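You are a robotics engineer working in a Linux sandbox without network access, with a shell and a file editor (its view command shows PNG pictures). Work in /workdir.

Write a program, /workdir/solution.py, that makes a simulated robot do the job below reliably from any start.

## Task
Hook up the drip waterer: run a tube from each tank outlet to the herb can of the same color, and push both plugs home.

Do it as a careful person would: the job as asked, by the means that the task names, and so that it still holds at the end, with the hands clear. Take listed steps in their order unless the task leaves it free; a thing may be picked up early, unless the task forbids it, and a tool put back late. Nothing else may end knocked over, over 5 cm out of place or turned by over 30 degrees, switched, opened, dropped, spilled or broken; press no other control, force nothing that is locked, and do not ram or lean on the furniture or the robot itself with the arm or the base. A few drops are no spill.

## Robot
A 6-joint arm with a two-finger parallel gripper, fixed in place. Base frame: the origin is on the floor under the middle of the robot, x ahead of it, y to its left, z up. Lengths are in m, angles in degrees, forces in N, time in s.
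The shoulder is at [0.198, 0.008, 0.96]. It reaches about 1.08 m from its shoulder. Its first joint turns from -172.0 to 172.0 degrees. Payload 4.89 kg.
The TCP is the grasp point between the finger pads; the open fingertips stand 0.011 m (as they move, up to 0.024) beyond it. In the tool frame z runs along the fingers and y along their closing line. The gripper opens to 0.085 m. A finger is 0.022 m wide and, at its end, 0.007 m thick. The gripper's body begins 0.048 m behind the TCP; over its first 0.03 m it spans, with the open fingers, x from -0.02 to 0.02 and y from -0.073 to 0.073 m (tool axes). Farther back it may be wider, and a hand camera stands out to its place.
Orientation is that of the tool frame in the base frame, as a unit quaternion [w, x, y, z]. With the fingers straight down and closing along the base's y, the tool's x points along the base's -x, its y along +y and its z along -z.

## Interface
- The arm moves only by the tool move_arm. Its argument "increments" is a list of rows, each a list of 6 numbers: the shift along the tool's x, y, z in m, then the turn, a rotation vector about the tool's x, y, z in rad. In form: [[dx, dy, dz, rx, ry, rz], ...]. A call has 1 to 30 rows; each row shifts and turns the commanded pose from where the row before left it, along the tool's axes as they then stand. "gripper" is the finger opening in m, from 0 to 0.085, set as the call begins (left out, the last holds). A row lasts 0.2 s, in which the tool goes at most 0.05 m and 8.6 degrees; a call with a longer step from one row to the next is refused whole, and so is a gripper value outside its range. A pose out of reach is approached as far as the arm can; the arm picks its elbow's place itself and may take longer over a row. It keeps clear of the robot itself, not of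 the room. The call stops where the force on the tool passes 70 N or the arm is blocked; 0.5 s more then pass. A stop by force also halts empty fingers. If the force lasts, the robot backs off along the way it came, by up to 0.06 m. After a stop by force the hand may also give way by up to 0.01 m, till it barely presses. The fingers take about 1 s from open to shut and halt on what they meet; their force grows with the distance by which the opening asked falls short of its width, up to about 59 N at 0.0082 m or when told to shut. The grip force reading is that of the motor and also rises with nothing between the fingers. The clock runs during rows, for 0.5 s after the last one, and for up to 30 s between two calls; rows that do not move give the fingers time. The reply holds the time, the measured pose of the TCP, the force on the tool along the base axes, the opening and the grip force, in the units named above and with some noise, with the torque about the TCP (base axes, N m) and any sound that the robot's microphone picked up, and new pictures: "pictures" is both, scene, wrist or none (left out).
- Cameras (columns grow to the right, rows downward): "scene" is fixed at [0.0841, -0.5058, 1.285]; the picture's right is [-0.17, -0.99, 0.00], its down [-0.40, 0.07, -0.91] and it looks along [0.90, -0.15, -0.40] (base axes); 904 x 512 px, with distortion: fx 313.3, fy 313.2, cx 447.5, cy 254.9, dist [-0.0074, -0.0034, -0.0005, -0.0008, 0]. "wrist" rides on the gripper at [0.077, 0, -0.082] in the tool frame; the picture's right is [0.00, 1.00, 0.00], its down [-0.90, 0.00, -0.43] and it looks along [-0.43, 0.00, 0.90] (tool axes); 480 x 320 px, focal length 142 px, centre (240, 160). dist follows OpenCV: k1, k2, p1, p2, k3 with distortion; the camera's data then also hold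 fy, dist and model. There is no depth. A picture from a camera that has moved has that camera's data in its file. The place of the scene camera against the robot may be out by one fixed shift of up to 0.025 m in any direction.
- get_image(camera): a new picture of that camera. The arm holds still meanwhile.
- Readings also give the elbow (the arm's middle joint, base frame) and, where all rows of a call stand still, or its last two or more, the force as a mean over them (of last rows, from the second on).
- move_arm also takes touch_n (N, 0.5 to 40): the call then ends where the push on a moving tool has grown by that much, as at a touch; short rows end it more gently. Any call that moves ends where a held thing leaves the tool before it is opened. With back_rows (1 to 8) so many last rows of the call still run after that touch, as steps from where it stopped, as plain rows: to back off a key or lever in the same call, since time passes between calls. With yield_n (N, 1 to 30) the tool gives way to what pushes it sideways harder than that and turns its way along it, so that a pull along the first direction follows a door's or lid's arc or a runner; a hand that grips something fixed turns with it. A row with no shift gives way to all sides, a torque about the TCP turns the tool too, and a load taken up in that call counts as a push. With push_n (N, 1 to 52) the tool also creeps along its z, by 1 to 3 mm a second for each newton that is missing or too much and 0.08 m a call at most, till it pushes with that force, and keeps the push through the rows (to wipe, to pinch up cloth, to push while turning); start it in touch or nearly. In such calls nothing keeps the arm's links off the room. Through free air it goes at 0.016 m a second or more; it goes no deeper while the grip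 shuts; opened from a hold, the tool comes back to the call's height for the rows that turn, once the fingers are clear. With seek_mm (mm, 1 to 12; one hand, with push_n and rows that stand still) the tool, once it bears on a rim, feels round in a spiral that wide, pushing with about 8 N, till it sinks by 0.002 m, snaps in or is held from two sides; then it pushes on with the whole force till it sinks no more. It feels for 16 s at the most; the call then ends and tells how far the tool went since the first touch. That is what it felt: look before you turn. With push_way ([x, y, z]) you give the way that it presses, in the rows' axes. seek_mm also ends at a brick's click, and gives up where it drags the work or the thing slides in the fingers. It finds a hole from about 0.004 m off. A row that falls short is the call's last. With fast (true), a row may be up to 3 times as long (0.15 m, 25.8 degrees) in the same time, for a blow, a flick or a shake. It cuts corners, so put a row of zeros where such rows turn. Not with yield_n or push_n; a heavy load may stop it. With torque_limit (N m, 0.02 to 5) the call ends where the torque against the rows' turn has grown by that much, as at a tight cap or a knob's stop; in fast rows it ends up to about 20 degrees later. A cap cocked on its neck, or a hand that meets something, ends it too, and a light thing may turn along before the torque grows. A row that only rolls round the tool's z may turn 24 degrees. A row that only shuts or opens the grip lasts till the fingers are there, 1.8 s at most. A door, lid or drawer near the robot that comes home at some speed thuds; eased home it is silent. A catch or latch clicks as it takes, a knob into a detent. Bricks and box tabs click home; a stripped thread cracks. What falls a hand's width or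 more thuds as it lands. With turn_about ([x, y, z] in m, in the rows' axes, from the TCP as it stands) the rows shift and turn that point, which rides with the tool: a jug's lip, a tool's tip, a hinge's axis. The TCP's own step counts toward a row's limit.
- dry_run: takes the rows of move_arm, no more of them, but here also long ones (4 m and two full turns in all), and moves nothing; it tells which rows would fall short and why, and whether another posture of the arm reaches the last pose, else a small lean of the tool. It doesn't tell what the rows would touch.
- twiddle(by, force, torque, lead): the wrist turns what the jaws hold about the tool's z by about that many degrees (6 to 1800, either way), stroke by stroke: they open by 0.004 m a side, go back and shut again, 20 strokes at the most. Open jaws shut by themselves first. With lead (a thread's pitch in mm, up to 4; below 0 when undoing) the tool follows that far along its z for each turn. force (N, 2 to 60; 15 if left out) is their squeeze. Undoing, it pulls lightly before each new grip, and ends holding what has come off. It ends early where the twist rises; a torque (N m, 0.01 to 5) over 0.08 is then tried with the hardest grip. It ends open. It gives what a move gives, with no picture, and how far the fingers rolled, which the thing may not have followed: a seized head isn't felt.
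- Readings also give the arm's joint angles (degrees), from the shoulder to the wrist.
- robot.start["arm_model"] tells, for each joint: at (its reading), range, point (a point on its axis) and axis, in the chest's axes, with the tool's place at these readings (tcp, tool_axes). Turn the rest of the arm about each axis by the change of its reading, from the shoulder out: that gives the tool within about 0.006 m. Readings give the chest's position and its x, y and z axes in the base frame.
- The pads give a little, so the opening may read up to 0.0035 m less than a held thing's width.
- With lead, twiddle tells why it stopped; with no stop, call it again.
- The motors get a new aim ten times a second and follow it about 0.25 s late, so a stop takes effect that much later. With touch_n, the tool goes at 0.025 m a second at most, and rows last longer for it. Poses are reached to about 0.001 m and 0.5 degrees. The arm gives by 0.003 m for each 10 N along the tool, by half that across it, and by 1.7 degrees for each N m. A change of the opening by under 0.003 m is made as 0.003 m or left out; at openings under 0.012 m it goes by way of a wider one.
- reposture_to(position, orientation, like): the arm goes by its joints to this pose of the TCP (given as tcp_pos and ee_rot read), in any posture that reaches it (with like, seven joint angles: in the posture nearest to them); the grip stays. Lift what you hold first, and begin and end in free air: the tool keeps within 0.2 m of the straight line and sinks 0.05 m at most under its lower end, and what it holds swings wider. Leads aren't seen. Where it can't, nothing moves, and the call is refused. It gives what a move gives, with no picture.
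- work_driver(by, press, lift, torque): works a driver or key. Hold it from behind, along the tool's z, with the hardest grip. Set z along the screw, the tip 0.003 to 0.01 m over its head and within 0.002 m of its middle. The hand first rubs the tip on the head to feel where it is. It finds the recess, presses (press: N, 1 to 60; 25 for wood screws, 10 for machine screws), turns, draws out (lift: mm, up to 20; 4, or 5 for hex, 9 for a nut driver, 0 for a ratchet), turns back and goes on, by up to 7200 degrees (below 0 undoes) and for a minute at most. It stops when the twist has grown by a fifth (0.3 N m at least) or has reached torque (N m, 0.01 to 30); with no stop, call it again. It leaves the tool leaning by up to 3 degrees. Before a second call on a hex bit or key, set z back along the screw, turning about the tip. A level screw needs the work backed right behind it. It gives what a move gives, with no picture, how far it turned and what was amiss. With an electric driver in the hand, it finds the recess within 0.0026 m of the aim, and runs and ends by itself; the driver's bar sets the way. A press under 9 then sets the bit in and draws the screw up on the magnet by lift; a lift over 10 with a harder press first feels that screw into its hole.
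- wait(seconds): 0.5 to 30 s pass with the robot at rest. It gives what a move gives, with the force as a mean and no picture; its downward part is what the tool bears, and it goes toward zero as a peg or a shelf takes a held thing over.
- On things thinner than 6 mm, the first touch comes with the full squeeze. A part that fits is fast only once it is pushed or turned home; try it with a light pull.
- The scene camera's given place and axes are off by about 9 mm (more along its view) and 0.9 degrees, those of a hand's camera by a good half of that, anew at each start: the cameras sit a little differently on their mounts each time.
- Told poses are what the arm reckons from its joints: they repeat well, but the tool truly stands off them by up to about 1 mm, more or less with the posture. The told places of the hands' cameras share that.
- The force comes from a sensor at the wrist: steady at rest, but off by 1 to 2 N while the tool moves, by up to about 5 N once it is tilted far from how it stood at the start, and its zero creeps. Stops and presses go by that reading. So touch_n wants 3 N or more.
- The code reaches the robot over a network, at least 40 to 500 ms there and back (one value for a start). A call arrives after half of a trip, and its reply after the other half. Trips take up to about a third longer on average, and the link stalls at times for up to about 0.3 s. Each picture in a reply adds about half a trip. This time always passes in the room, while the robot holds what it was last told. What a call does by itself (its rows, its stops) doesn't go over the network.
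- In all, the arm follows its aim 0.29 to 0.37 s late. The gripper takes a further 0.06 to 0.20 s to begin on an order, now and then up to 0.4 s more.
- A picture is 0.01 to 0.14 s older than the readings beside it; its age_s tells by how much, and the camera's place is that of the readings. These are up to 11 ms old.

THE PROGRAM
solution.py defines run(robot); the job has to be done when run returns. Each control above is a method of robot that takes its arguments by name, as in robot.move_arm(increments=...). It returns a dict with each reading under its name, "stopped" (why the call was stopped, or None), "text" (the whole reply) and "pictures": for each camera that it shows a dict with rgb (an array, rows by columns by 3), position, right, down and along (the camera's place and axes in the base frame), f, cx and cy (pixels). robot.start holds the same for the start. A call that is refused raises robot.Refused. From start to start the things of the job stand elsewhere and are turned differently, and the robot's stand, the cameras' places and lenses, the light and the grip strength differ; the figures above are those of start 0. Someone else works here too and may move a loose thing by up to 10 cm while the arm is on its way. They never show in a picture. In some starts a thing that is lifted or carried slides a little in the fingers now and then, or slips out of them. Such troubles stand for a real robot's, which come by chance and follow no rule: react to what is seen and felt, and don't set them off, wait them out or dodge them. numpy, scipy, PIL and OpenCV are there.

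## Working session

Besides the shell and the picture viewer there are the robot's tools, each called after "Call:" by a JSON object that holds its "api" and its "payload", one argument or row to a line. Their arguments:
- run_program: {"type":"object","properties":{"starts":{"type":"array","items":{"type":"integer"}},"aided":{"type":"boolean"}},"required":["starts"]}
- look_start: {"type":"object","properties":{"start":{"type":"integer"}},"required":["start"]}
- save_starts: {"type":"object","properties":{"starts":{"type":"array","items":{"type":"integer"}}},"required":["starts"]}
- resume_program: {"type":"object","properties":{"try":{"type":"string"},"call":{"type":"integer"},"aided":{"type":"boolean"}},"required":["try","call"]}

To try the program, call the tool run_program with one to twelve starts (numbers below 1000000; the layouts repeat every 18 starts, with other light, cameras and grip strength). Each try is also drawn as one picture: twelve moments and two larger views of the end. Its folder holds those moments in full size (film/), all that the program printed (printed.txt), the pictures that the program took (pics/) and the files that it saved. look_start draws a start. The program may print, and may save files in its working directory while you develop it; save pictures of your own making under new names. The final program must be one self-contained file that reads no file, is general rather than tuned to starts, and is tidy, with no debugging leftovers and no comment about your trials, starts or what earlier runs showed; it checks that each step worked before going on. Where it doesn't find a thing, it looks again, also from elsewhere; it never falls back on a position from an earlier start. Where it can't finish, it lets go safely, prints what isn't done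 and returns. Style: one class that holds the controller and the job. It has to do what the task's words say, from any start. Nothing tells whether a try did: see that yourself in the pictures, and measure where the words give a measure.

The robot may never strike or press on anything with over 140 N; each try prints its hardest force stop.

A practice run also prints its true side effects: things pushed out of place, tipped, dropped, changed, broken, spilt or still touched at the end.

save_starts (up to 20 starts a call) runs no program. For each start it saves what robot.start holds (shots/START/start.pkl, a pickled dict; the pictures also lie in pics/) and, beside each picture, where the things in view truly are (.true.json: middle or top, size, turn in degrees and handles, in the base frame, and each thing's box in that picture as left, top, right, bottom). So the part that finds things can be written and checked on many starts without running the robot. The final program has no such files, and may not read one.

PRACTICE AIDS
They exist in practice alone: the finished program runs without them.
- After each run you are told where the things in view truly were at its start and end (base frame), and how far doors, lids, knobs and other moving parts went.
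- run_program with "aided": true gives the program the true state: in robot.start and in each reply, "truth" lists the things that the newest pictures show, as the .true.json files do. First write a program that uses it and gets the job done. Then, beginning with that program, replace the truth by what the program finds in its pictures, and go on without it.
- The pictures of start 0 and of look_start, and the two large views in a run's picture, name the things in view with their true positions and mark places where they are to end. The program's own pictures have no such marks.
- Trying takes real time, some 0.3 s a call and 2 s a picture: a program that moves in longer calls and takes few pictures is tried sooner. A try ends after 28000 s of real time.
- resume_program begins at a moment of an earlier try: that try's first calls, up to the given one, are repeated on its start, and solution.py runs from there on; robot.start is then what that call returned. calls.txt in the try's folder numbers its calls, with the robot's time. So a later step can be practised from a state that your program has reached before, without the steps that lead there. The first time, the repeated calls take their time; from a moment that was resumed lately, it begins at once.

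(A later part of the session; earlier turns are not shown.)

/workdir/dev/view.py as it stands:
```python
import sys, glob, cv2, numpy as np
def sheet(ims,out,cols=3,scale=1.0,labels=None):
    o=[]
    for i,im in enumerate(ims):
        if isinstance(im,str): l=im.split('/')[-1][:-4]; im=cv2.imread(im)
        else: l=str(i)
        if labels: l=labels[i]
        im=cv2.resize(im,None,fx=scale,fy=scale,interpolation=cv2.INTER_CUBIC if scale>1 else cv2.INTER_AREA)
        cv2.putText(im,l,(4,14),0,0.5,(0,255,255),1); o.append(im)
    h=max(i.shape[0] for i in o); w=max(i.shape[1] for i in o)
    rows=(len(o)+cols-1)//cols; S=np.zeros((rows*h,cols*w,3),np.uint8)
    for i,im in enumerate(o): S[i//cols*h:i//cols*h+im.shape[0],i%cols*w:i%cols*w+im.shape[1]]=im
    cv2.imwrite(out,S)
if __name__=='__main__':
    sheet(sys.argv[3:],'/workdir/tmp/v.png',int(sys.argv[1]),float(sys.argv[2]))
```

```bash
cd /workdir && cat dev/parts/50_plan.py dev/parts/60_act.py
```

```text
    # Room for the hand

    @staticmethod
    def hand_points(opening):
        """Points on the outside of the hand, in the tool's axes."""
        half = opening / 2
        outline = np.array([(FINGER_REACH, -0.011, 0.011, half + FINGER_THICKNESS), (-0.010, -0.011, 0.011, half + 0.014),
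                            (-0.028, -0.018, 0.018, half + 0.032), (-0.060, -0.02, 0.02, 0.066), (-0.068, -0.04, 0.095, 0.05),
                            (-0.100, -0.07, 0.095, 0.045), (-0.140, -0.07, 0.06, 0.045), (-0.240, -0.05, 0.05, 0.05)])
        depths = np.r_[np.arange(FINGER_REACH, -0.07, -0.006), np.arange(-0.07, -0.24, -0.015)]
        front, back, side = (np.interp(-depths, -outline[:, 0], outline[:, k])[:, None, None] for k in (1, 2, 3))
        x = front + (back - front) * np.linspace(0, 1, 4)[:, None]
        y = side * np.linspace(-1, 1, 5)
        return np.stack(np.broadcast_arrays(x, y, depths[:, None, None]), -1).reshape(-1, 3)

    def clearance(self, pose, opening, apart_from=None):
        """How far the hand stays from the waterer and from the plugs that are home."""
        pos, axes = self.tool_at(pose)
        points = self.local(pos + self.hand_points(opening) @ axes.T)[:, None]
        boxes = BODY + [(self.seat(socket) - [0.03, 0.008, 0.008], self.seat(socket) + [0.01, 0.008, 0.008])
                        for socket in self.filled - {apart_from}]
        low, high = np.moveaxis(np.array(boxes, float), 1, 0)
        return np.linalg.norm(np.maximum(np.maximum(low - points, points - high), 0), axis=-1).min()

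    def footprint(self, at, turn, inner, outer, lengthwise):
        across = np.linspace(inner, outer, 5)
        return (at + np.linspace(*lengthwise, 9)[:, None, None] * self.unit(turn)
                + np.r_[-across, across][:, None] * self.unit(turn + np.pi / 2)).reshape(-1, 2)

    def from_plugs(self, points, plugs):
        """How far the nearest of these points is from the skin of these plugs."""
        least = 1.0
        for plug in plugs:
            along, across = (np.abs((points - plug.at) @ self.unit(plug.turn + angle)) for angle in (0, np.pi / 2))
            for half, radius in ((PLUG_NOSE + 0.001, PLUG_RADIUS), (PLUG_HALF, 0.0035)):
                outside = np.stack([along - half, across - radius])
                least = min(least, (np.linalg.norm(np.maximum(outside, 0), axis=0) + np.minimum(outside.max(0), 0)).min())
        return least

    @staticmethod
    def from_tubes(points, tubes):
        """How far the nearest of these points is from the skin of these tubes, seen from above."""
        return min([cdist(points, tube.line[:, :2]).min() - TUBE_RADIUS for tube in tubes] + [1.0])

    def setbacks_at(self, at):
        return sum(np.linalg.norm(at - place) < 0.012 for place in self.setbacks)

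    def under_arcs(self, right, other):
        """Whether tubes that are hooked up stand out from the waterer anywhere between these two places."""
        spans = [sorted(self.seat(s)[RIGHT] for s in (can, outlet)) for can, outlet in self.outlet_of.items() if can in self.filled]
        return any(low - 0.06 < max(right, other) and high + 0.06 > min(right, other) for low, high in spans)

    # Choosing what to take and where to put it

    def finger_room(self, plug, plugs, tubes):
        """The risk that the fingers meet one of these plugs or tubes as they come down beside a plug, and their opening."""
        options = []
        for opening in (0.030, 0.026, 0.022):
            ground = self.footprint(plug.at, plug.turn, 0.0105, opening / 2 + FINGER_THICKNESS, (-0.017, 0.008))
            options.append(((0.030 - opening) * 60 + max(0.003 - self.from_plugs(ground, plugs), 0) * 700
                            + 1.5 * (self.from_tubes(ground, tubes) < 0.001), opening))
        return min(options)

    def socket_pose(self, socket, tilt, spare=0.015):
        """The hand's pose with a plug home in this socket, rolled as little as the arm's reach allows."""
        for roll in rad(np.array([0, -8, 8, -16, 16, -24, 24])):
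            pose = np.r_[self.seat(socket), 0, tilt, roll]
            if self.reachable(pose, spare):
                return pose
        return None

    def plan_grip(self, scene, plug, socket):
        """The least risky way to take a plug off the table so that the hand can bring it to the socket."""
        risk, opening = self.finger_room(plug, [other for other in scene.loose if other is not plug],
                                         [tube for tube in scene.tubes if tube is not plug.tube])
        risk += (2.5 * self.setbacks_at(plug.at) + 150 * (plug.up - PLUG_RADIUS)
                 + 3 * (self.from_tubes(plug.at[None], plug.tube.lies_under) < 0.012))
        best = Rec(risk=np.inf)
        for tilt in rad(np.array([18, 12, 24, 30, 35])):
            end = self.socket_pose(socket, tilt)
            for roll in rad(np.array([0, -6, 6])):
                pose = np.r_[plug.at, plug.up, plug.turn, tilt, roll]
                if end is not None and self.reachable(pose) and (room := self.clearance(pose, opening)) > 0.004:
                    cost = risk + abs(tilt - rad(18)) * 3 + abs(roll) * 6 + max(0.012 - room, 0) * 100 + abs(end[ROLL]) * 2
                    if cost < best.risk:
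                        best = Rec(plug=plug, socket=socket, pose=pose, opening=opening, risk=cost)
                    break
        return best

    def plan_starts(self, scene):
        """The ways to begin the next tube, best first. The row of cans fills outward from where it was begun and the
        tubes keep their order from left to right, each one's other plug trailing on the free side."""
        done = [socket for socket in self.filled if socket < SOCKETS]
        sockets = [s for s in range(SOCKETS) if s not in done and (not done or s + 1 in done or s - 1 in done)]
        options = []
        for socket in sockets:
            target = self.seat(socket)[RIGHT]
            side = np.sign(socket - np.mean(done)) if done else 0
            for plug in scene.loose:
                other = plug.partner or plug
                lag = np.clip(other.at[RIGHT] - target, -0.15, 0.15)
                crowding = max(0.085 - (lag * side if done else abs(lag)), 0)
                rest = [p for p in scene.loose if p.tube is not plug.tube]
                on_left = sum(p.at[RIGHT] < (plug.at[RIGHT] + other.at[RIGHT]) / 2 for p in rest) / 2
                out_of_order = abs(on_left - sum(s not in done for s in range(socket)))
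                passed = sum((p.at[RIGHT] - target) * (p.at[RIGHT] - plug.at[RIGHT]) < 0 for p in rest)
                covered = sum(abs(p.at[RIGHT] - target) < 0.05 and p.at[AHEAD] > -0.06 for p in rest)
                outer_plug = (other.at[RIGHT] - plug.at[RIGHT]) * (side or np.sign(lag)) < 0
                cost = (crowding * 40 + out_of_order * 1.2 + passed * 0.6 + covered * 0.8 + abs(plug.at[RIGHT] - target) * 4
                        + plug.doubt + outer_plug * 1.5 + 2 * min(len(plug.tube.lies_under), 3)
                        + (0 if done else (socket - SOCKETS // 2) ** 2 * 0.25))
                options.append((cost, socket, plug))
        starts = []
        for cost, socket, plug in sorted(options, key=lambda option: option[0])[:12]:
            grip = self.plan_grip(scene, plug, socket)
            starts.append(Rec(plug=plug, grip=grip, wish=cost, cost=cost + grip.risk))
        return sorted(starts, key=lambda start: start.cost)

    def plan_hold(self, scene, plug, wish):
        """Where to take a plug's tube: as near the wished distance behind the plug as there is room for the fingers."""
        course = plug.course
        others = [tube for tube in scene.tubes if tube is not plug.tube]
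        smooth = ndimage.gaussian_filter1d(course, 1.0, axis=0, mode="nearest")
        best = Rec(risk=np.inf)
        for n in range(3, len(course) - 3):
            at, way = smooth[n, :2], smooth[n - 3] - smooth[n + 3]
            up = PLUG_RADIUS - 0.0005 + max(np.median(course[n - 2:n + 3, 2]) - 0.005, 0)
            near = others + [Rec(line=course[np.abs(np.arange(len(course)) - n) > 7])]
            base = (abs(n * STRIDE - wish) * 40 + 40 * (up - PLUG_RADIUS) + 2.5 * self.setbacks_at(at)
                    + 3 * (1 - self.read(scene.dark, course[n - 1:n + 2, :2]).mean()) * (up < 0.012))
            if base > best.risk or at[AHEAD] < TABLE_FRONT + 0.008 or at[RIGHT] < TABLE_LEFT + 0.008:
                continue
            for opening in (0.018, 0.012):
                turn = np.arctan2(way[1], way[0])
                ground = self.footprint(at, turn, 0.0, opening / 2 + FINGER_THICKNESS, (-FINGER_HALF, FINGER_HALF))
                risk = (base + (0.018 - opening) * 100 + max(0.002 - self.from_plugs(ground, scene.loose), 0) * 1000
                        + min(max(0.002 - self.from_tubes(ground, near), 0) * 900, 4))
                for turn in sorted(self.wrap(turn + np.array([0, np.pi])), key=abs):
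                    pose = np.r_[at + (FINGER_HALF + 0.0045 - PLUG_NOSE) * self.unit(turn), up, turn, 0, 0]
                    if risk < best.risk and self.reachable(pose) and self.clearance(pose, opening) > 0.006:
                        best = Rec(pose=pose, at=at, opening=opening, behind=PLUG_HALF + n * STRIDE, risk=risk)
        return best

    def plan_swing(self, scene, plug, side):
        """How to swing a plug's leg about the tube's bend, and slide it lengthwise, so that the plug can be taken.

        Of two equal ways, the one toward this side is chosen."""
        bend = plug.course[min(round(TUBE_LENGTH / 2 / STRIDE), len(plug.course) - 1), :2]
        leg = plug.at - bend
        way = leg / np.linalg.norm(leg)
        mate = plug.partner if plug.partner is not scene.seated else None
        plugs = [other for other in scene.loose if other.tube is not plug.tube]
        tubes = [tube for tube in scene.tubes if tube is not plug.tube]
        across = self.unit(plug.turn + np.pi / 2)
        options = []
        for angle in rad(np.array([0, -10, 10, -18, 18, -26, 26, -36, 36, -50, 50])):
            for slide in (0, 0.03, -0.03, -0.06, -0.09):
                at = bend + slide * way + np.linalg.norm(leg) * self.unit(np.arctan2(leg[1], leg[0]) + angle)
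                moved = Rec(at=at, turn=plug.turn + angle)
                mates = [Rec(at=mate.at + slide * way, turn=mate.turn)] if mate else []
                pose = np.r_[at, PLUG_RADIUS, moved.turn, rad(18), 0]
                ground = self.footprint(at, moved.turn, 0, 0.025, (-0.03, 0.025))
                cost = (abs(angle) * 1.5 + abs(slide) * 12 - 0.4 * side * np.sign(at[RIGHT] - plug.at[RIGHT])
                        + max(0.015 - self.from_plugs(ground, plugs + mates), 0) * 200
                        + max(0.006 - self.from_tubes(ground, tubes), 0) * 200
                        + max(0.02 - self.clearance(pose, 0.03), 0) * 300 + max(-0.17 - at[AHEAD], 0) * 60
                        + max(TABLE_LEFT + 0.04 - at[RIGHT], at[RIGHT] - TABLE_RIGHT + 0.06, 0) * 200
                        + 20 * (not self.reachable(pose, 0.02)) + 20 * (np.linalg.norm(at - plug.at) < 0.02))
                if plug.partner:
                    before, after = (plug.at - plug.partner.at) @ across, (at - plug.partner.at) @ across
                    cost += 3 * (before * after < 0) + max(0.06 - abs(after), 0) * 60
                options.append(Rec(cost=cost, angle=angle, shift=at - plug.at))
        return min(options, key=lambda option: option.cost)

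    # Handling plugs and tubes

    def to_aisle(self, up=None):
        """Backs the hand out level from among the tubes, then brings it to this height."""
        back = self.changed(self.pose, ahead=min(self.pose[AHEAD], AISLE))
        self.travel(back, self.changed(back, up=up or back[HEIGHT]))

    def hover_over(self, pose, opening):
        over = self.changed(pose, up=pose[HEIGHT] + HOVER)
        gate = self.within_reach(self.changed(over, ahead=min(over[AHEAD], AISLE)))
        reply = self.travel(self.changed(gate, up=max(self.pose[HEIGHT], gate[HEIGHT])), gate, over, rest=2, gripper=opening,
                            pictures="wrist")
        if reply["stopped"]:
            return None
        view = self.develop(self.view_after(reply))
        self.weigh([view])
        return view

    def lower_to(self, pose, short=0.0025):
        """Lowers the hand till it gets there or touches something; tells whether it came near enough."""
        self.travel(self.changed(pose, up=pose[HEIGHT] + 0.018))
        self.travel(pose, step=0.005, touch_n=7, rest=1)
        return self.pose[HEIGHT] < pose[HEIGHT] + short

    def let_go(self, opening):
        self.set_fingers(opening)
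        self.travel(self.changed(self.pose, up=self.pose[HEIGHT] + HOVER), step=0.015)

    def holds_plug(self):
        return 0.012 < self.gap < 0.017

    def take_plug(self, grip):
        """Picks the plug up, if it still lies where it was seen."""
        plug, pose = grip.plug, grip.pose
        self.say("pick", plug.at, plug.up, np.degrees(pose[3:]), grip.opening, grip.risk)
        view = self.hover_over(pose, grip.opening)
        if view and any(np.linalg.norm(p.at - plug.at) < 0.009 + plug.up - PLUG_RADIUS for p in self.find_plugs([view])):
            if self.lower_to(pose, 0.006):
                self.set_fingers(0.0)
                self.say(" gap", self.gap, self.force)
                if self.holds_plug():
                    self.travel(self.changed(self.pose, up=RAIL_HEIGHT + 0.004), step=0.012, rest=1)
                    if self.holds_plug():
                        return True
            self.let_go(grip.opening)
        self.say("FAILED to take the plug")
        self.setbacks.append(plug.at)
        return False

    def take_tube(self, hold):
        """Closes the fingers on a tube, if it still lies where it was seen."""
        self.say("hold", hold.pose, hold.behind, hold.risk, hold.opening)
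        view = self.hover_over(hold.pose, hold.opening)
        stretch = hold.at + self.footprint(0, hold.pose[TURN], 0, 0.006, (-0.006, 0.006))
        if view and self.sample(view, self.spot(*stretch.T, hold.pose[HEIGHT] - 0.004)[None], view.dark).max() > 0.4:
            if self.lower_to(hold.pose, 0.004):
                self.set_fingers(0.0)
                self.say(" gap", self.gap)
                if 0.002 < self.gap < 0.0075:
                    return True
            self.let_go(hold.opening)
        self.say("FAILED to take the tube")
        self.setbacks.append(hold.at)
        return False

    def carry_to(self, socket):
        """Brings the plug in the hand before the socket, over the loose tubes and round the ones that are hooked up."""
        home = self.socket_pose(socket, self.pose[TILT])
        before = self.changed(home, ahead=home[AHEAD] - STANDOFF)
        crowded = self.under_arcs(self.pose[RIGHT], home[RIGHT])
        back = self.changed(self.pose, ahead=min(self.pose[AHEAD], AISLE + 0.015 if crowded else -0.06))
        if socket < SOCKETS:
            high = 0.085 if abs(home[RIGHT] - back[RIGHT]) > 0.04 else back[HEIGHT]
            way = [back, self.changed(back, up=high), self.changed(home, ahead=back[AHEAD], up=high),
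                   self.changed(home, ahead=back[AHEAD], up=back[HEIGHT])]
        else:
            can = next(self.seat(can) for can, outlet in self.outlet_of.items() if outlet == socket)
            right = can[RIGHT] + np.clip(back[RIGHT] - can[RIGHT], -0.07, 0.07)
            way = [back, self.changed(home, ahead=-0.11, right=right, up=0.12, roll=0),
                   self.changed(home, ahead=-0.06, right=right, up=0.19, roll=0),
                   self.changed(home, ahead=0.03, up=0.195), self.changed(before, up=0.18)]
        reply = self.travel(*map(self.within_reach, way), before, step=0.025, rest=1)
        return not reply["stopped"] and self.holds_plug()

    def line_up(self, socket):
        """Looks how the plug sits in the fingers; gives the pose in which it would be home, or None."""
        home = self.socket_pose(socket, self.pose[TILT])
        if home is None:
            return None
        before = self.changed(home, ahead=home[AHEAD] - STANDOFF)
        view = self.view_after(self.travel(before, rest=2, pictures="wrist"))
        seen = self.measure_plug(view, before[:3], rad(np.arange(-40, 41, 2)))
        self.say(" before", socket, self.gap, seen.score, np.degrees(seen.pitch), seen.offset * 1e3)
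        if not self.holds_plug() or seen.score < 0.55:
            return None
        if abs(seen.pitch) < rad(7) and abs(seen.offset) < 0.003:
            return home
        along = np.clip(seen.offset, -0.002, 0.002) * seen.way[AHEAD]
        shift = np.array([along, 0, (seen.offset - along * seen.way[AHEAD]) / seen.way[HEIGHT]])
        pos, axes = self.tool_at(home)
        in_hand = (self.spot(*(home[:3] + shift)) - pos) @ axes
        home = self.socket_pose(socket, home[TILT] - seen.pitch * (abs(seen.pitch) > rad(5)))
        if home is None or not rad(-5) < home[TILT] < rad(50):
            return None
        pos, axes = self.tool_at(home)
        home[:3] += self.seat(socket) - self.local(pos + axes @ in_hand)
        self.say(" corrected", home[:3] - self.seat(socket), np.degrees(home[TILT]))
        return home if self.clearance(self.changed(home, ahead=home[AHEAD] - 0.002), 0.015, socket) > 0 else None

    def press_home(self, home):
        """Feels for the hole with the plug, then pushes it in, a little harder each time, till it snaps."""
        home_pos, _ = self.tool_at(home)
        self.travel(self.changed(home, ahead=home[AHEAD] - 0.015), step=0.005, rest=2)
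        idle = self.force
        reply = self.run_rows([STILL] * 10, push_n=10, push_way=(self.axes.T @ self.heading(self.frame[3])).tolist(), seek_mm=6)
        self.pose = home + np.r_[(self.pos - home_pos) @ self.waterer_axes(), 0, 0, 0]
        self.say("  seek", str(reply["stopped"])[18:60], (self.pose - home)[:3] * 1e3, reply.get("the tool went since the first touch"))
        while True:
            load, depth = (self.force - idle) @ self.waterer_axes(), (self.pos - home_pos) @ self.heading(self.frame[3])
            snapped = "snap" in (reply.get("heard") or "")
            self.say("  push", -load[AHEAD], depth * 1e3, load, reply.get("heard"), self.gap)
            if snapped or -load[AHEAD] > 48 or depth > 0.009:
                break
            stride = 0.007 if -load[AHEAD] < 15 and depth < -0.003 else 0.004
            reply = self.nudge([stride, *np.clip(load[1:] * 0.0002, -0.001, 0.001)], rows=2, rest=2)
        self.nudge([home[AHEAD] + depth - self.pose[AHEAD], 0, 0], rows=3, rest=1)
        return snapped

    def plug_in(self, grip):
        """Takes a plug off the table and pushes it home. If that fails it is laid back on the table."""
        if not self.take_plug(grip):
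            return False
        if self.carry_to(grip.socket):
            for _ in range(3):
                home = self.line_up(grip.socket)
                if home is None:
                    break
                if self.press_home(home):
                    self.filled.add(grip.socket)
                    self.let_go(0.025)
                    return True
                self.travel(self.changed(self.pose, ahead=home[AHEAD] - STANDOFF), step=0.005)
        self.say("FAILED to plug in", grip.socket)
        if self.gap > 0.003:
            self.lay_down(grip.pose)
        return False

    def lay_down(self, pose):
        self.travel(self.changed(self.pose, up=self.pose[HEIGHT] + HOVER * (self.pose[HEIGHT] > 0.1)))
        back = self.changed(self.pose, ahead=min(self.pose[AHEAD], -0.06 if self.pose[HEIGHT] < 0.1 else -0.11))
        pose = self.changed(pose, up=PLUG_RADIUS + 0.001, tilt=self.pose[TILT])
        over = self.changed(pose, up=RAIL_HEIGHT + 0.004)
        self.travel(back, self.within_reach(self.changed(over, ahead=min(over[AHEAD], back[AHEAD]))), over)
        self.lower_to(pose)
        self.let_go(0.026)

    def take_seated_plug(self, socket, out=0.0):
        """Closes the fingers on the plug in a socket, which stands out by this much; gives the hand's pose at home."""
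        home = next(pose for tilt in (18, 24, 30, 35) if (pose := self.socket_pose(socket, rad(tilt))) is not None)
        pose = self.changed(home, ahead=home[AHEAD] - out)
        if self.hover_over(pose, 0.028) and self.lower_to(pose):
            self.set_fingers(0.0)
            if self.holds_plug():
                return home
        self.let_go(0.028)
        return None

    def draw_aside(self, scene, plug, side):
        """Moves a plug that the fingers can't get at to a free place, by its tube."""
        hold, swing = self.plan_hold(scene, plug, 0.015), self.plan_swing(scene, plug, side)
        self.say("drag", plug.at, np.degrees(plug.turn), swing.shift, np.degrees(swing.angle), swing.cost)
        if hold.risk > 12 or not self.take_tube(hold):
            return False
        lifted = self.changed(self.pose, up=self.pose[HEIGHT] + 0.010 + 0.15 * hold.behind)
        arm = lifted[:2] - plug.at
        aside = lifted + [0, 0, 0, swing.angle, 0, 0]
        aside[:2] = plug.at + swing.shift + np.linalg.norm(arm) * self.unit(np.arctan2(arm[1], arm[0]) + swing.angle)
        aside = self.within_reach(aside)
        back = self.changed(self.pose, ahead=min(aside[AHEAD], self.pose[AHEAD]), up=self.pose[HEIGHT] + 0.004)
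        way = [back, self.changed(back, up=lifted[HEIGHT])] if self.clearance(np.r_[plug.at, plug.up, plug.turn, 0, 0], 0.02) < 0.004 else [lifted]
        self.travel(*way, aside, step=0.012)
        self.lower_to(self.changed(aside, up=PLUG_RADIUS + 0.001))
        self.let_go(hold.opening)
        return True
```

```bash
cd /workdir && cat dev/parts/70_job.py dev/tail_dev.py; cat dev/build.sh dev/ev.sh dev/maps.sh dev/resume.sh dev/rexp.sh; cat tmp/e2.py
```

```text
    # The job

    def free_side(self, right):
        done = [self.seat(socket)[RIGHT] for socket in self.filled if socket < SOCKETS]
        return 1 if right > np.mean(done or [0]) else -1

    def start_tube(self):
        """Takes one step toward getting the next tube's first plug into a can's socket."""
        scene = self.look_over_table()
        starts = self.plan_starts(scene)
        if not starts:
            return
        best, wished = starts[0], min(starts, key=lambda start: start.wish + 0.1 * min(start.grip.risk, 10))
        if best.grip.risk > 4 + self.moves_in_a_row or best.cost > wished.wish + 3 + self.moves_in_a_row:
            self.say("wished", wished.plug.at, wished.wish, wished.grip.risk, "best", best.plug.at, best.cost)
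            self.moves_in_a_row += 1
            self.draw_aside(scene, wished.plug, 0)
            return
        self.say("START", best.grip.socket, best.cost, "under", len(best.plug.tube.lies_under))
        self.strangers = best.plug.odds
        if self.plug_in(best.grip):
            self.moves_in_a_row = 0

    def finish_tube(self, can):
        """Takes one step toward getting the other plug of this can's tube into its tank outlet."""
        scene = self.look_over_table(can)
        plug = scene.seated.partner
        self.say("FINISH", can, plug and plug.at, plug and plug.doubt, "under", len(scene.seated.tube.lies_under))
        self.strangers = [(other, 0.6 * odds) for other, odds in scene.seated.odds]
        if plug is None or self.moves_in_a_row > 6:
            raise RuntimeError("no partner")
        grip = self.plan_grip(scene, plug, self.outlet_of[can])
        if grip.risk > 4 + self.moves_in_a_row or plug.doubt > 0.3:
            self.say(" risk", grip.risk)
            self.moves_in_a_row += 1
            self.draw_aside(scene, plug, self.free_side(self.seat(can)[RIGHT]))
        elif self.plug_in(grip):
            self.moves_in_a_row = 0

    def loose_seats(self):
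        """Looks at every plug that should be home; gives by how much each one stands out that is not."""
        out = {}
        for row, ahead, up in ((range(SOCKETS), AISLE + 0.03, 0.10), (range(SOCKETS, 2 * SOCKETS), 0.02, 0.23)):
            self.to_aisle(up)
            seen = {socket: [] for socket in row}
            for right in (-0.16, -0.055, 0.055, 0.16):
                pose = self.within_reach(np.array([ahead, right, up, 0, rad(12), 0]))
                view = self.view_after(self.travel(self.changed(pose, ahead=self.pose[AHEAD]), pose, rest=2, gripper=0.085, pictures="wrist"))
                for socket in row:
                    if abs(self.seat(socket)[RIGHT] - right) < 0.12:
                        fit = self.measure_plug(view, self.seat(socket), [0.0])
                        seen[socket].append((round(float(fit.score), 2), round(fit.offset / fit.way[AHEAD] * 1e3, 1)))
            self.say("seats", seen)
        self.to_aisle()
        return out

    def work(self):
        if self.frame is None:
            self.survey()
        for _ in range(45):
            if len(self.filled) == 2 * SOCKETS:
                self.loose_seats()
                break
            self.checkpoint()
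            half_done = [can for can, outlet in self.outlet_of.items() if can in self.filled and outlet not in self.filled]
            if half_done:
                self.finish_tube(half_done[0])
            else:
                self.start_tube()
        print("filled", sorted(self.filled))

    def say(self, *words):
        with np.printoptions(precision=3, suppress=True, linewidth=220):
            words = [round(float(w), 4) if isinstance(w, (float, np.floating)) else w for w in words]
            text = " ".join(str(w) for w in words).replace("np.float64", "").replace("array", "").replace("\n", "")
        print(f"[{len(getattr(self.robot, 'log', [0])) - 1}]", text, file=open("out.txt", "a"))

    def show(self, scene):
        V = scene.views
        w = sum(v.sharp * (self.lay_flat(v, v.open, 0.003) + 1e-3) for v in V) + 1e-9
        im = sum(self.lay_flat(v, v.rgb, 0.003) * (v.sharp * (self.lay_flat(v, v.open, 0.003) + 1e-3))[..., None] for v in V) / w[..., None]
        im = np.uint8(im[..., ::-1]).copy()
        px = lambda p: np.int32(np.round((np.asarray(p)[..., :2] - MAP_FROM) / CELL * 16))[..., ::-1]
        plugs = ([scene.seated] if scene.seated else []) + scene.loose
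        cols = [(0, 255, 0), (255, 0, 0), (0, 255, 255), (255, 0, 255), (255, 255, 0), (0, 128, 255), (255, 255, 255)]
        done = []
        for p in plugs:
            if p.partner is not None and not any(q is p.partner for q in done):
                cv2.polylines(im, [px(p.course)], False, (0, 0, 255) if p is scene.seated else cols[len(done) % 7], 1, cv2.LINE_AA, 4)
                done.append(p)
        for p in scene.loose:
            cv2.line(im, px(p.at), px(p.at + .022 * self.unit(p.turn)), (0, 0, 255) if p.up < 0.008 else (255, 0, 255), 1 if p.partner else 3, cv2.LINE_AA, 4)
        n = len(getattr(self.robot, 'log', [0])) - 1
        scene.picture = im[::-1][25:345, 25:-25].copy()
        if hasattr(self.robot, 'log'):
            cv2.imwrite(f"map_{n:03d}.png", scene.picture)
            self.say("look", len(scene.loose), "costs", np.round([p.cost for p in done]), "doubt", np.round([p.doubt for p in done], 1), "on", [(round(t.line[:, 1].mean(), 2), round(o.line[:, 1].mean(), 2)) for t in scene.tubes for o in t.lies_on])

    def checkpoint(self):
        n = len(self.robot.log) - 1 + getattr(self, 'first_call', 0)
        state = {k: v for k, v in self.__dict__.items() if k not in ('robot', 'first_call')}
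        state['strangers'] = [(Rec(at=p.at, turn=p.turn), o) for p, o in self.strangers]
        pickle.dump(state, open(f'state_{n:03d}.pkl', 'wb'))
        if len(self.robot.log) > getattr(self, 'max_calls', 640): raise RuntimeError('too many calls')


import pickle, time, traceback


class Logged:
    def __init__(s, robot):
        s.robot = robot; s.start = robot.start; s.Refused = robot.Refused; s.log = [('start', {}, robot.start)]

    def __getattr__(s, name):
        def call(**kw):
            r = getattr(s.robot, name)(**kw); s.log.append((name, kw, r)); return r
        return call


def run(robot):
    L = Logged(robot)
    job = DripWatererJob(L)
    try:
        job.work()
    except Exception:
        job.say(traceback.format_exc().replace("\n", " | ")); print(traceback.format_exc()[-300:])
    finally:
        pickle.dump(L.log, open('log.pkl', 'wb')); pickle.dump((job.mount, job.frame), open('cal.pkl', 'wb'))
#!/bin/bash
cd /workdir && cat dev/parts/*.py dev/tail_dev.py > dev/job.py && python3 -m py_compile dev/job.py && cp dev/job.py solution.py
#!/bin/bash
# short event list of a run dir
grep -E "START|FINISH|wished|corrected|drag|FAILED|STOPPED|risk|Error|fetch|unplug|GIVE" $1/out.txt | sed -E 's/[()]//g; s/([0-9]\.[0-9]{2})[0-9]+/\1/g; s/ +/ /g; s/\[ /[/g; s/ \]/]/g; s/0\.([0-9])/.\1/g; s/START/S/; s/FINISH/F/; s/ under 0//' | cut -c1-${2:-70} | head -${3:-40} | awk '{printf "%s | ", $0} END {print ""}'
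#!/bin/bash
# dev/maps.sh rundir from to [scale cols]: sheet of the maps between two calls
cd /workdir; F=$(for f in $1/map_*.png; do n=${f##*_}; n=$((10#${n%.png})); [ $n -ge $2 -a $n -le $3 ] && echo $f; done); python3 dev/view.py ${5:-3} ${4:-0.9} $F
#!/bin/bash
# dev/resume.sh rundir call [max_calls]: solution.py goes on from the checkpoint of that run
cd /workdir && cat dev/parts/*.py dev/tail_dev.py > solution.py && cat >> solution.py <<EOT

def run(robot):
    L = Logged(robot)
    job = DripWatererJob.__new__(DripWatererJob)
    job.robot = L
    job.__dict__.update(pickle.load(open('/workdir/$1/state_%03d.pkl' % $2, 'rb')))
    job.first_call = $2; job.max_calls = ${3:-700}
    job.note(robot.start)
    try:
        job.work()
    except Exception:
        job.say(traceback.format_exc().replace("\n", " | ")); print(traceback.format_exc()[-300:])
    finally:
        pickle.dump(L.log, open('log.pkl', 'wb')); pickle.dump((job.mount, job.frame), open('cal.pkl', 'wb'))
EOT
python3 -m py_compile solution.py
#!/bin/bash
# dev/rexp.sh rundir call expfile: solution.py runs experiment(job) from the checkpoint of that run
cd /workdir && dev/resume.sh $1 $2 && sed -i 's/^        job.work()$/        experiment(job)/' solution.py && cat >> solution.py <<EOT

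def plugs_true(job, reply):
    return [job.local(np.array(t['centre'])) for t in reply.get('truth', []) if t['name'] == 'tube plug']
EOT
cat $3 >> solution.py; python3 -m py_compile solution.py
def relay(j, scene, plug, shift=0.0, pitch=45):
    hold = j.plan_hold(scene, plug, TUBE_LENGTH / 2 - 0.04)
    print('A', plug.at.round(3), 'B', plug.partner.at.round(3), 'hold', hold.pose.round(3), round(hold.behind, 3), round(hold.risk, 1))
    assert j.take_tube(hold)
    def go(p, rest=2):
        p = j.within_reach(np.array(p, float))
        r = j.travel(p, step=0.02, rest=rest, pictures="scene")
        print(p[:3].round(3), [q.round(3).tolist() for q in plugs_true(j, r) if abs(q[2] - .034) > .003 and abs(q[2] - .158) > .003 and q[2] > 0.0095])
    p0 = j.pose.copy(); w = j.unit(p0[3]); x = p0[:2]
    go([*(x + 0.02 * w), 0.08, p0[3], rad(-pitch * .6), 0])
    go([*(x + 0.06 * w), 0.15, p0[3], rad(-pitch), 0])
    go([*(x + 0.09 * w), 0.20, p0[3], rad(-pitch), 0])
    go([*(x + 0.09 * w), 0.25, p0[3], rad(-pitch), 0], 6)
    y = np.array([-0.14, x[1] + shift])
    go([*y, 0.25, 0, 0, 0], 6)
    go([*y, 0.16, 0, 0, 0])
    go([*(y - [0.02, 0]), 0.11, 0, 0, 0])
    go([*(y - [0.045, 0]), 0.06, 0, 0, 0])
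    go([*(y - [0.06, 0]), 0.02, 0, 0, 0])
    j.lower_to(j.changed(j.pose, up=0.009)); j.let_go(hold.opening)

def experiment(j):
    scene = j.look_over_table()
    plug = min(scene.loose, key=lambda p: np.linalg.norm(p.at - [-0.113, -0.132]))
    relay(j, scene, plug)
    scene = j.look_over_table()
    plug = min(scene.loose, key=lambda p: np.linalg.norm(p.at - [-0.03, -0.21]))
    relay(j, scene, plug, 0.02)
    scene = j.look_over_table()
```

View /workdir/start0/pics/000_scene.png

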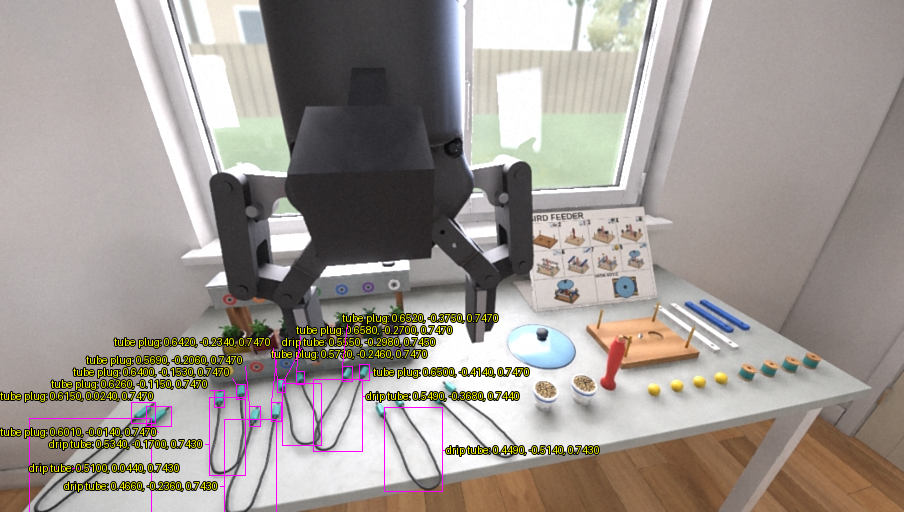

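```bash
cd /workdir && ls runs | tr '\n' ' '; F=""; for s in 0 4 7 12 14 17; do F="$F $(ls runs/016_start$s/map_*.png | head -1)"; done; python3 dev/view.py 2 1.4 $F; echo $F
```

```text
002_start1 003_start11 005_start11 005_start14 006_start11 007_start11 008_start0 008_start1 008_start2 008_start3 008_start4 008_start5 008_start6 008_start7 008_start8 009_start10 009_start11 009_start12 009_start13 009_start14 009_start15 009_start16 009_start17 009_start9 010_start10 010_start11 010_start13 010_start3 010_start6 010_start9 011_start0 011_start1 011_start12 011_start14 011_start15 011_start16 011_start17 011_start2 011_start4 011_start5 011_start7 011_start8 012_start3 013_start3 014_start3 015_start1 015_start12 015_start14 015_start7 016_start0 016_start1 016_start10 016_start12 016_start14 016_start17 016_start2 016_start4 016_start7 017_start14 018_start14 runs/016_start0/map_020.png runs/016_start4/map_021.png runs/016_start7/map_020.png runs/016_start12/map_021.png runs/016_start14/map_020.png runs/016_start17/map_021.png
```

View /workdir/tmp/v.png

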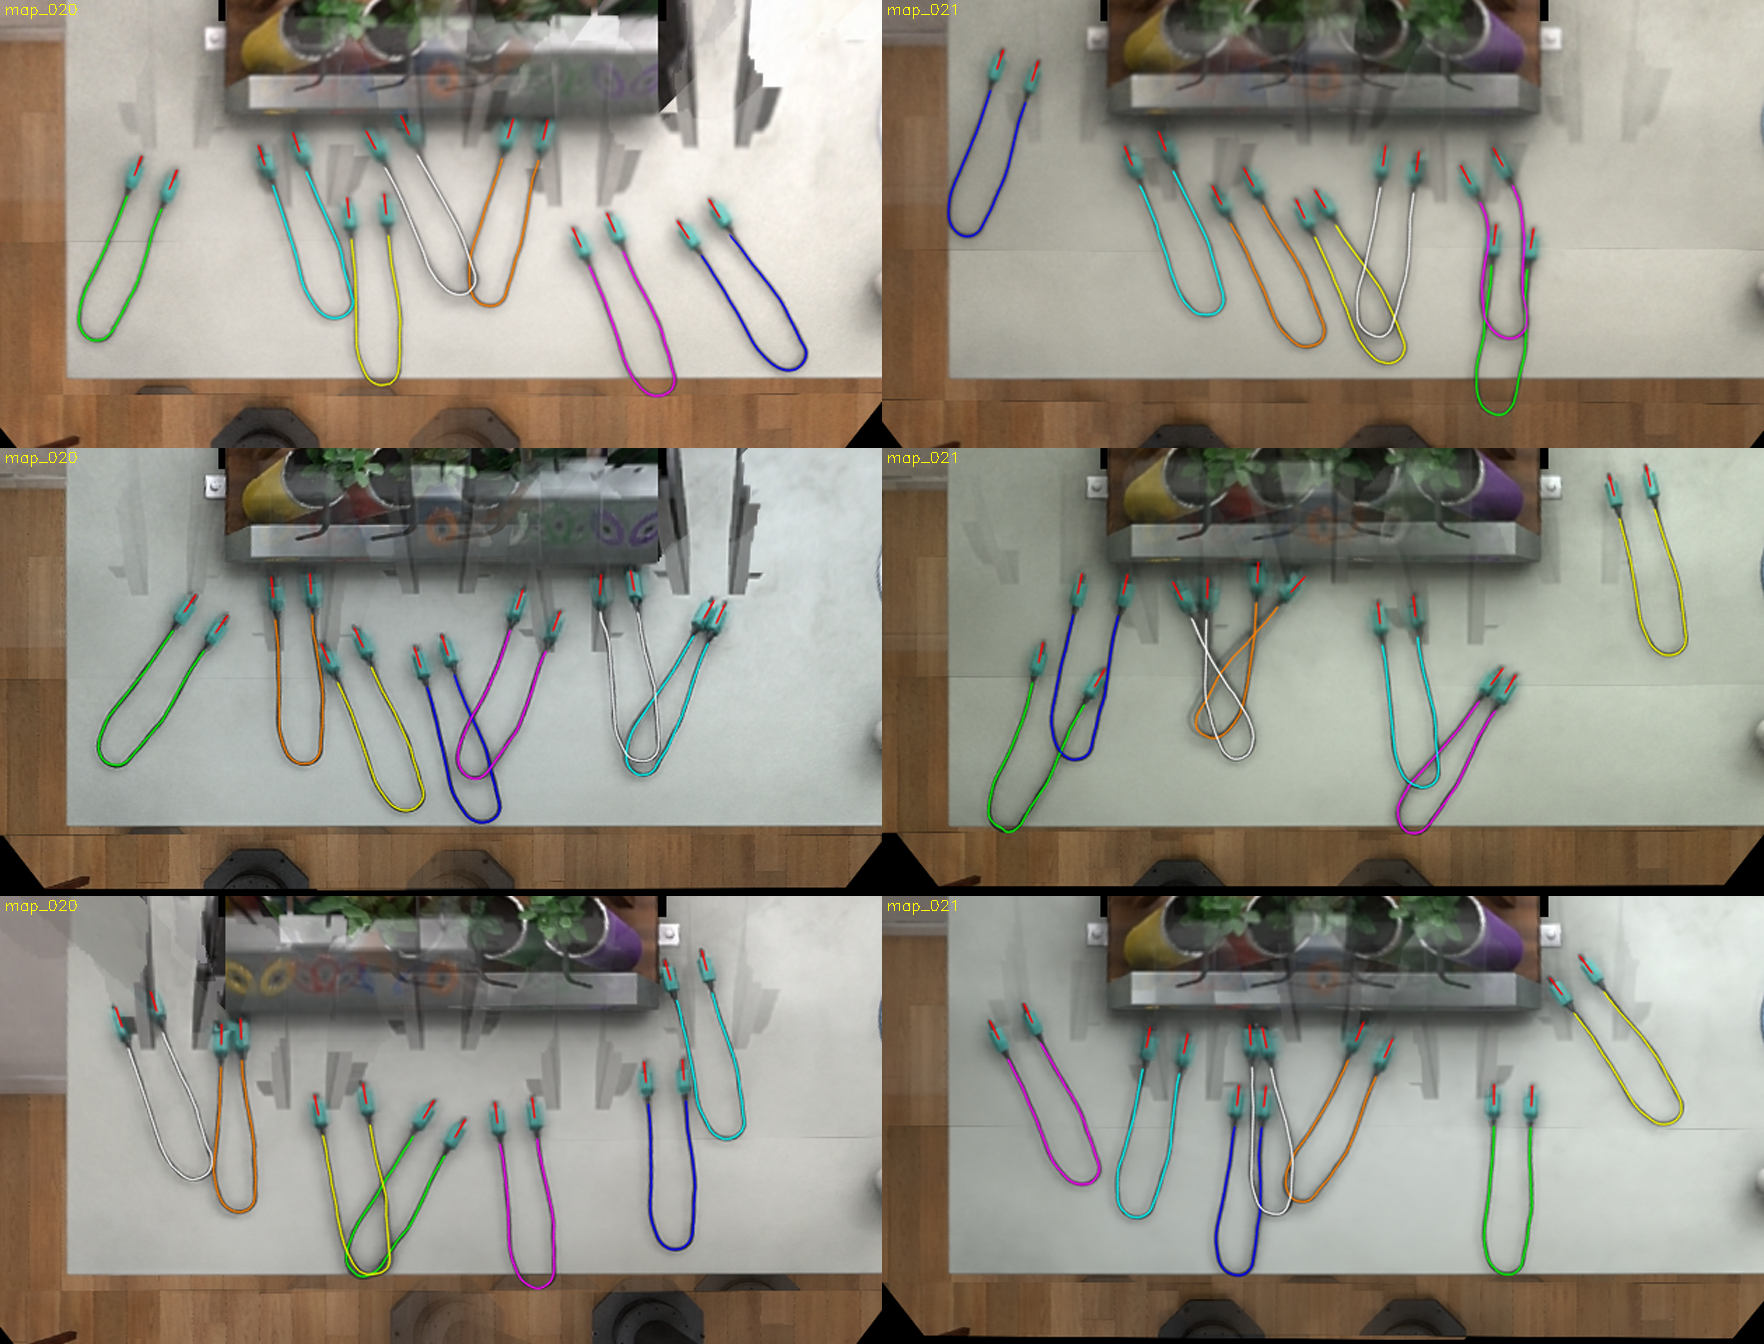

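```bash
cd /workdir && for s in 0 4 12 14 17; do echo "== $s"; dev/ev.sh runs/016_start$s 50 40; ls runs/016_start$s | grep map_ | tr '\n' ' ' | sed 's/map_//g; s/.png//g'; echo; done
```

```text
== 0
[20] S 1 2.03 | [41] F 1 [-.04 -.2] .00 | [63] S 0 .39 | [85] F 0 [-.11 -.31] .00 | [107] S 2 3.71 | [129] F 2 [-.01 -.05] .12 under 1 | [129] risk inf | [129] drag [-.01 -.05] -3.0 [-.02 .06] 18.0 1.35 | [132] STOPPED [-.07 -.02 .00 -.54 0. 0.] [-.4 1. 1 | [155] F 2 [-.02 .02] .38 | [155] risk .0 | [155] drag [-.02 .02] 11.24 [-.02 -.01] .0 .76 | [171] F 2 [-.05 .02] .02 | [193] S 3 4.19 | [216] F 3 [-.14 .13] .00 under 1 | [238] S 4 4.40 | [260] F 4 [-.15 .20] .00 | [282] wished [-.09 .11] 5.18 7.90 best [-.11 -.09] | [282] drag [-.09 .11] 116.98 [-.04 -.01] 18.0 .47 | [298] wished [-.15 .07] 6.24 6.93 best [-.11 -.09] | [298] drag [-.15 .07] 142.60 [-.00 -.06] 18.0 .83 | [314] S 5 11.50 | [335] F 5 [-.17 .00] .00 under 2 | [358] wished [-.15 .05] 8.77 6.53 best [-.15 .05]  | [358] drag [-.15 .05] 144.0 [-.00 -.06] 18.0 .83 | [384] S 6 1.78 | [418] F 6 None None | [418] Traceback most recent call last: | File "sol | 
020 041 063 085 107 129 145 155 171 193 216 238 260 282 298 314 335 358 374 384 408 418 
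== 4
[21] S 1 1.47 | [44] F 1 [-.05 -.20] .00 | [66] S 0 .48 | [90] F 0 [-.12 -.32] .00 | [111] S 2 4.04 | [142] F 2 [-.02 -.04] .00 | [142] risk inf | [142] drag [-.02 -.04] -8.56 [-.01 .05] 18.0 .24 | [149] STOPPED [-.08 -.00 .02 .14 0. 0.] [-.7 -1.1  | [158] F 2 [-.03 .02] .00 | [165] corrected [0. 0. -0.] 28.0 | [180] S 3 4.20 under 1 | [211] F 3 [-.05 .11] .00 under 1 | [245] S 4 1.57 | [277] F 4 [-.12 .19] .00 | [310] S 5 1.24 | [331] F 5 [-.12 .24] .00 | [362] wished [-.17 -0.] 11.76 inf best [-.17 -0.]  | [362] drag [-.17 -0.] -162.0 [.03 -.08] 36.0 6.90 | [388] wished [-.11 -.09] 12.13 6.06 best [-.11 -.0 | [388] drag [-.11 -.09] -133.67 [-.00 -.03] 1.0 3.5 | [394] FAILED to take the tube | [411] S 6 17.02 | [443] F 6 None None | [443] Traceback most recent call last: | File "sol | 
021 044 066 090 111 142 158 180 211 235 245 267 277 300 310 331 352 362 378 388 401 411 433 443 
== 12
[21] S 6 3.32 | [54] F 6 [-.05 .31] .00 | [78] S 5 6.00 under 2 | [101] F 5 [-.03 .04] .00 under 1 | [123] S 4 4.62 under 1 | [146] F 4 [-.08 -.07] .23 under 1 | [146] risk 4.5 | [146] drag [-.08 -.07] -54.0 [-.04 -.05] -26.0 .64 | [153] STOPPED [-.14 -.09 .01 -1.51 0. 0.] [-.6 1.1 | [162] F 4 [-.13 -.11] .46 under 1 | [162] risk 4.5 | [162] drag [-.13 -.11] -77.26 [-.04 -.03] -18.0 .5 | [169] STOPPED [-.16 -.12 .01 -1.62 0. 0.] [-.2 .6  | [178] F 4 [-.16 -.12] .14 | [201] S 3 2.44 | [223] F 3 [-.18 -.10] .00 | [245] S 2 3.80 under 1 | [266] F 2 [-.09 -.25] .06 under 1 | [289] S 1 6.82 | [323] F 1 None None | [323] Traceback most recent call last: | File "sol | 
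021 044 054 078 101 123 146 162 178 201 223 245 266 289 313 323 
== 14
[20] S 5 1.36 | [43] F 5 [-.07 .24] .00 | [66] wished [.03 .24] .21 inf best [-.11 .1] 3.38 | [66] drag [.03 .24] -17.83 [-.07 -.00] -1.0 .98 | [83] S 6 .19 | [107] F 6 [-.03 .27] .00 | [130] S 4 3.38 | [161] F 4 [-.02 .03] .00 | [161] risk inf | [161] drag [-.02 .03] -3.45 [-.02 -.05] -18.0 .07 | [187] F 4 [-.04 -.02] .00 | [194] corrected [.00 -0. -.00] 26.0 | [209] S 3 6.45 under 2 | [231] F 3 [-.03 -.14] .05 under 3 | [264] wished [-.03 -.21] 1.80 6.25 best [-.00 -.30 | [264] drag [-.03 -.21] -2.16 [-.00 .03] 1.0 .72 | [280] S 2 1.70 | [314] F 2 [-.13 -.19] .00 | [345] S 1 1.90 | [363] corrected [-0. -0. -.00] 26.0 | [389] F 1 [-.14 -.27] .00 | [411] wished [-.06 .00] 11.05 inf best [-.06 .00]  | [411] drag [-.06 .00] 126.0 [.03 .03] -18.0 6.47 | [418] wished [-.06 .00] 1.88 inf best [-.06 .00] i | [418] drag [-.06 .00] 126.0 [.03 .03] -18.0 6.47 | [425] wished [-.06 .00] 1.32 inf best [-.06 .00] i | [425] drag [-.06 .00] 126.0 [.05 .04] -26.0 6.68 | [432] wished [-.06 .00] 1.31 inf best [-.06 .00] i | [432] drag [-.06 .00] 126.0 [.04 .03] -18.0 6.47 | [439] wished [-.06 .00] 1.33 inf best [-.06 .00] i | [439] drag [-.06 .00] 126.12 [.04 .03] -18.0 6.47 | [456] wished [-.06 .00] 1.81 inf best [-.06 .00] i | [456] drag [-.06 .00] 126.08 [.07 .01] -26.0 6.68 | [473] wished [-.06 .00] 1.84 inf best [-.06 .00] i | [473] drag [-.06 .00] 126.44 [.06 .01] -26.0 6.68 | [480] wished [-.06 .00] 1.43 inf best [-.06 .00] i | [480] drag [-.06 .00] 126.0 [.03 .03] -18.0 6.57 | [487] wished [-.06 .00] 1.35 inf best [-.06 .00] i | [487] drag [-.06 .00] 126.0 [.04 .03] -18.0 6.47 | [494] wished [-.06 .00] 1.51 inf best [-.06 .00] i | 
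020 043 066 083 107 130 151 161 177 187 209 231 254 264 280 304 314 335 345 379 389 411 418 425 432 439 446 456 463 473 480 487 494 501 508 515 522 529 536 546 553 560 570 577 587 594 601 611 618 625 632 639 646 
== 17
[21] S 5 1.21 | [44] F 5 [-.08 .23] .00 | [68] S 6 2.72 | [92] F 6 [-.04 .25] .00 | [116] S 4 4.40 under 1 | [140] F 4 [-.03 -.05] .48 | [140] risk 8.26 | [140] drag [-.03 -.05] -19.37 [-.01 .04] 1.0 2.29 | [157] F 4 [-.02 .04] .15 under 1 | [157] risk inf | [157] drag [-.02 .04] 26.25 [-.07 .09] 36.0 4.70 | [174] F 4 [-.03 .08] .19 under 1 | [174] risk inf | [174] drag [-.03 .08] 32.39 [-.04 .04] 18.0 1.23 | [191] F 4 [-.07 .13] .04 under 1 | [214] S 3 2.18 | [221] corrected [-.00 -0. -.00] 18.0 | [247] F 3 None None | [247] Traceback most recent call last: | File "sol | 
021 044 068 092 116 140 157 174 191 214 237 247 
```

```bash
cd /workdir && python3 dev/view.py 3 0.95 runs/016_start0/map_{216,238,260}.png runs/016_start4/map_{211,235,277}.png runs/016_start12/map_{101,123,146}.png runs/016_start14/map_{231,254,314}.png runs/016_start17/map_{140,191,214}.png
```

```text
(no output)
```

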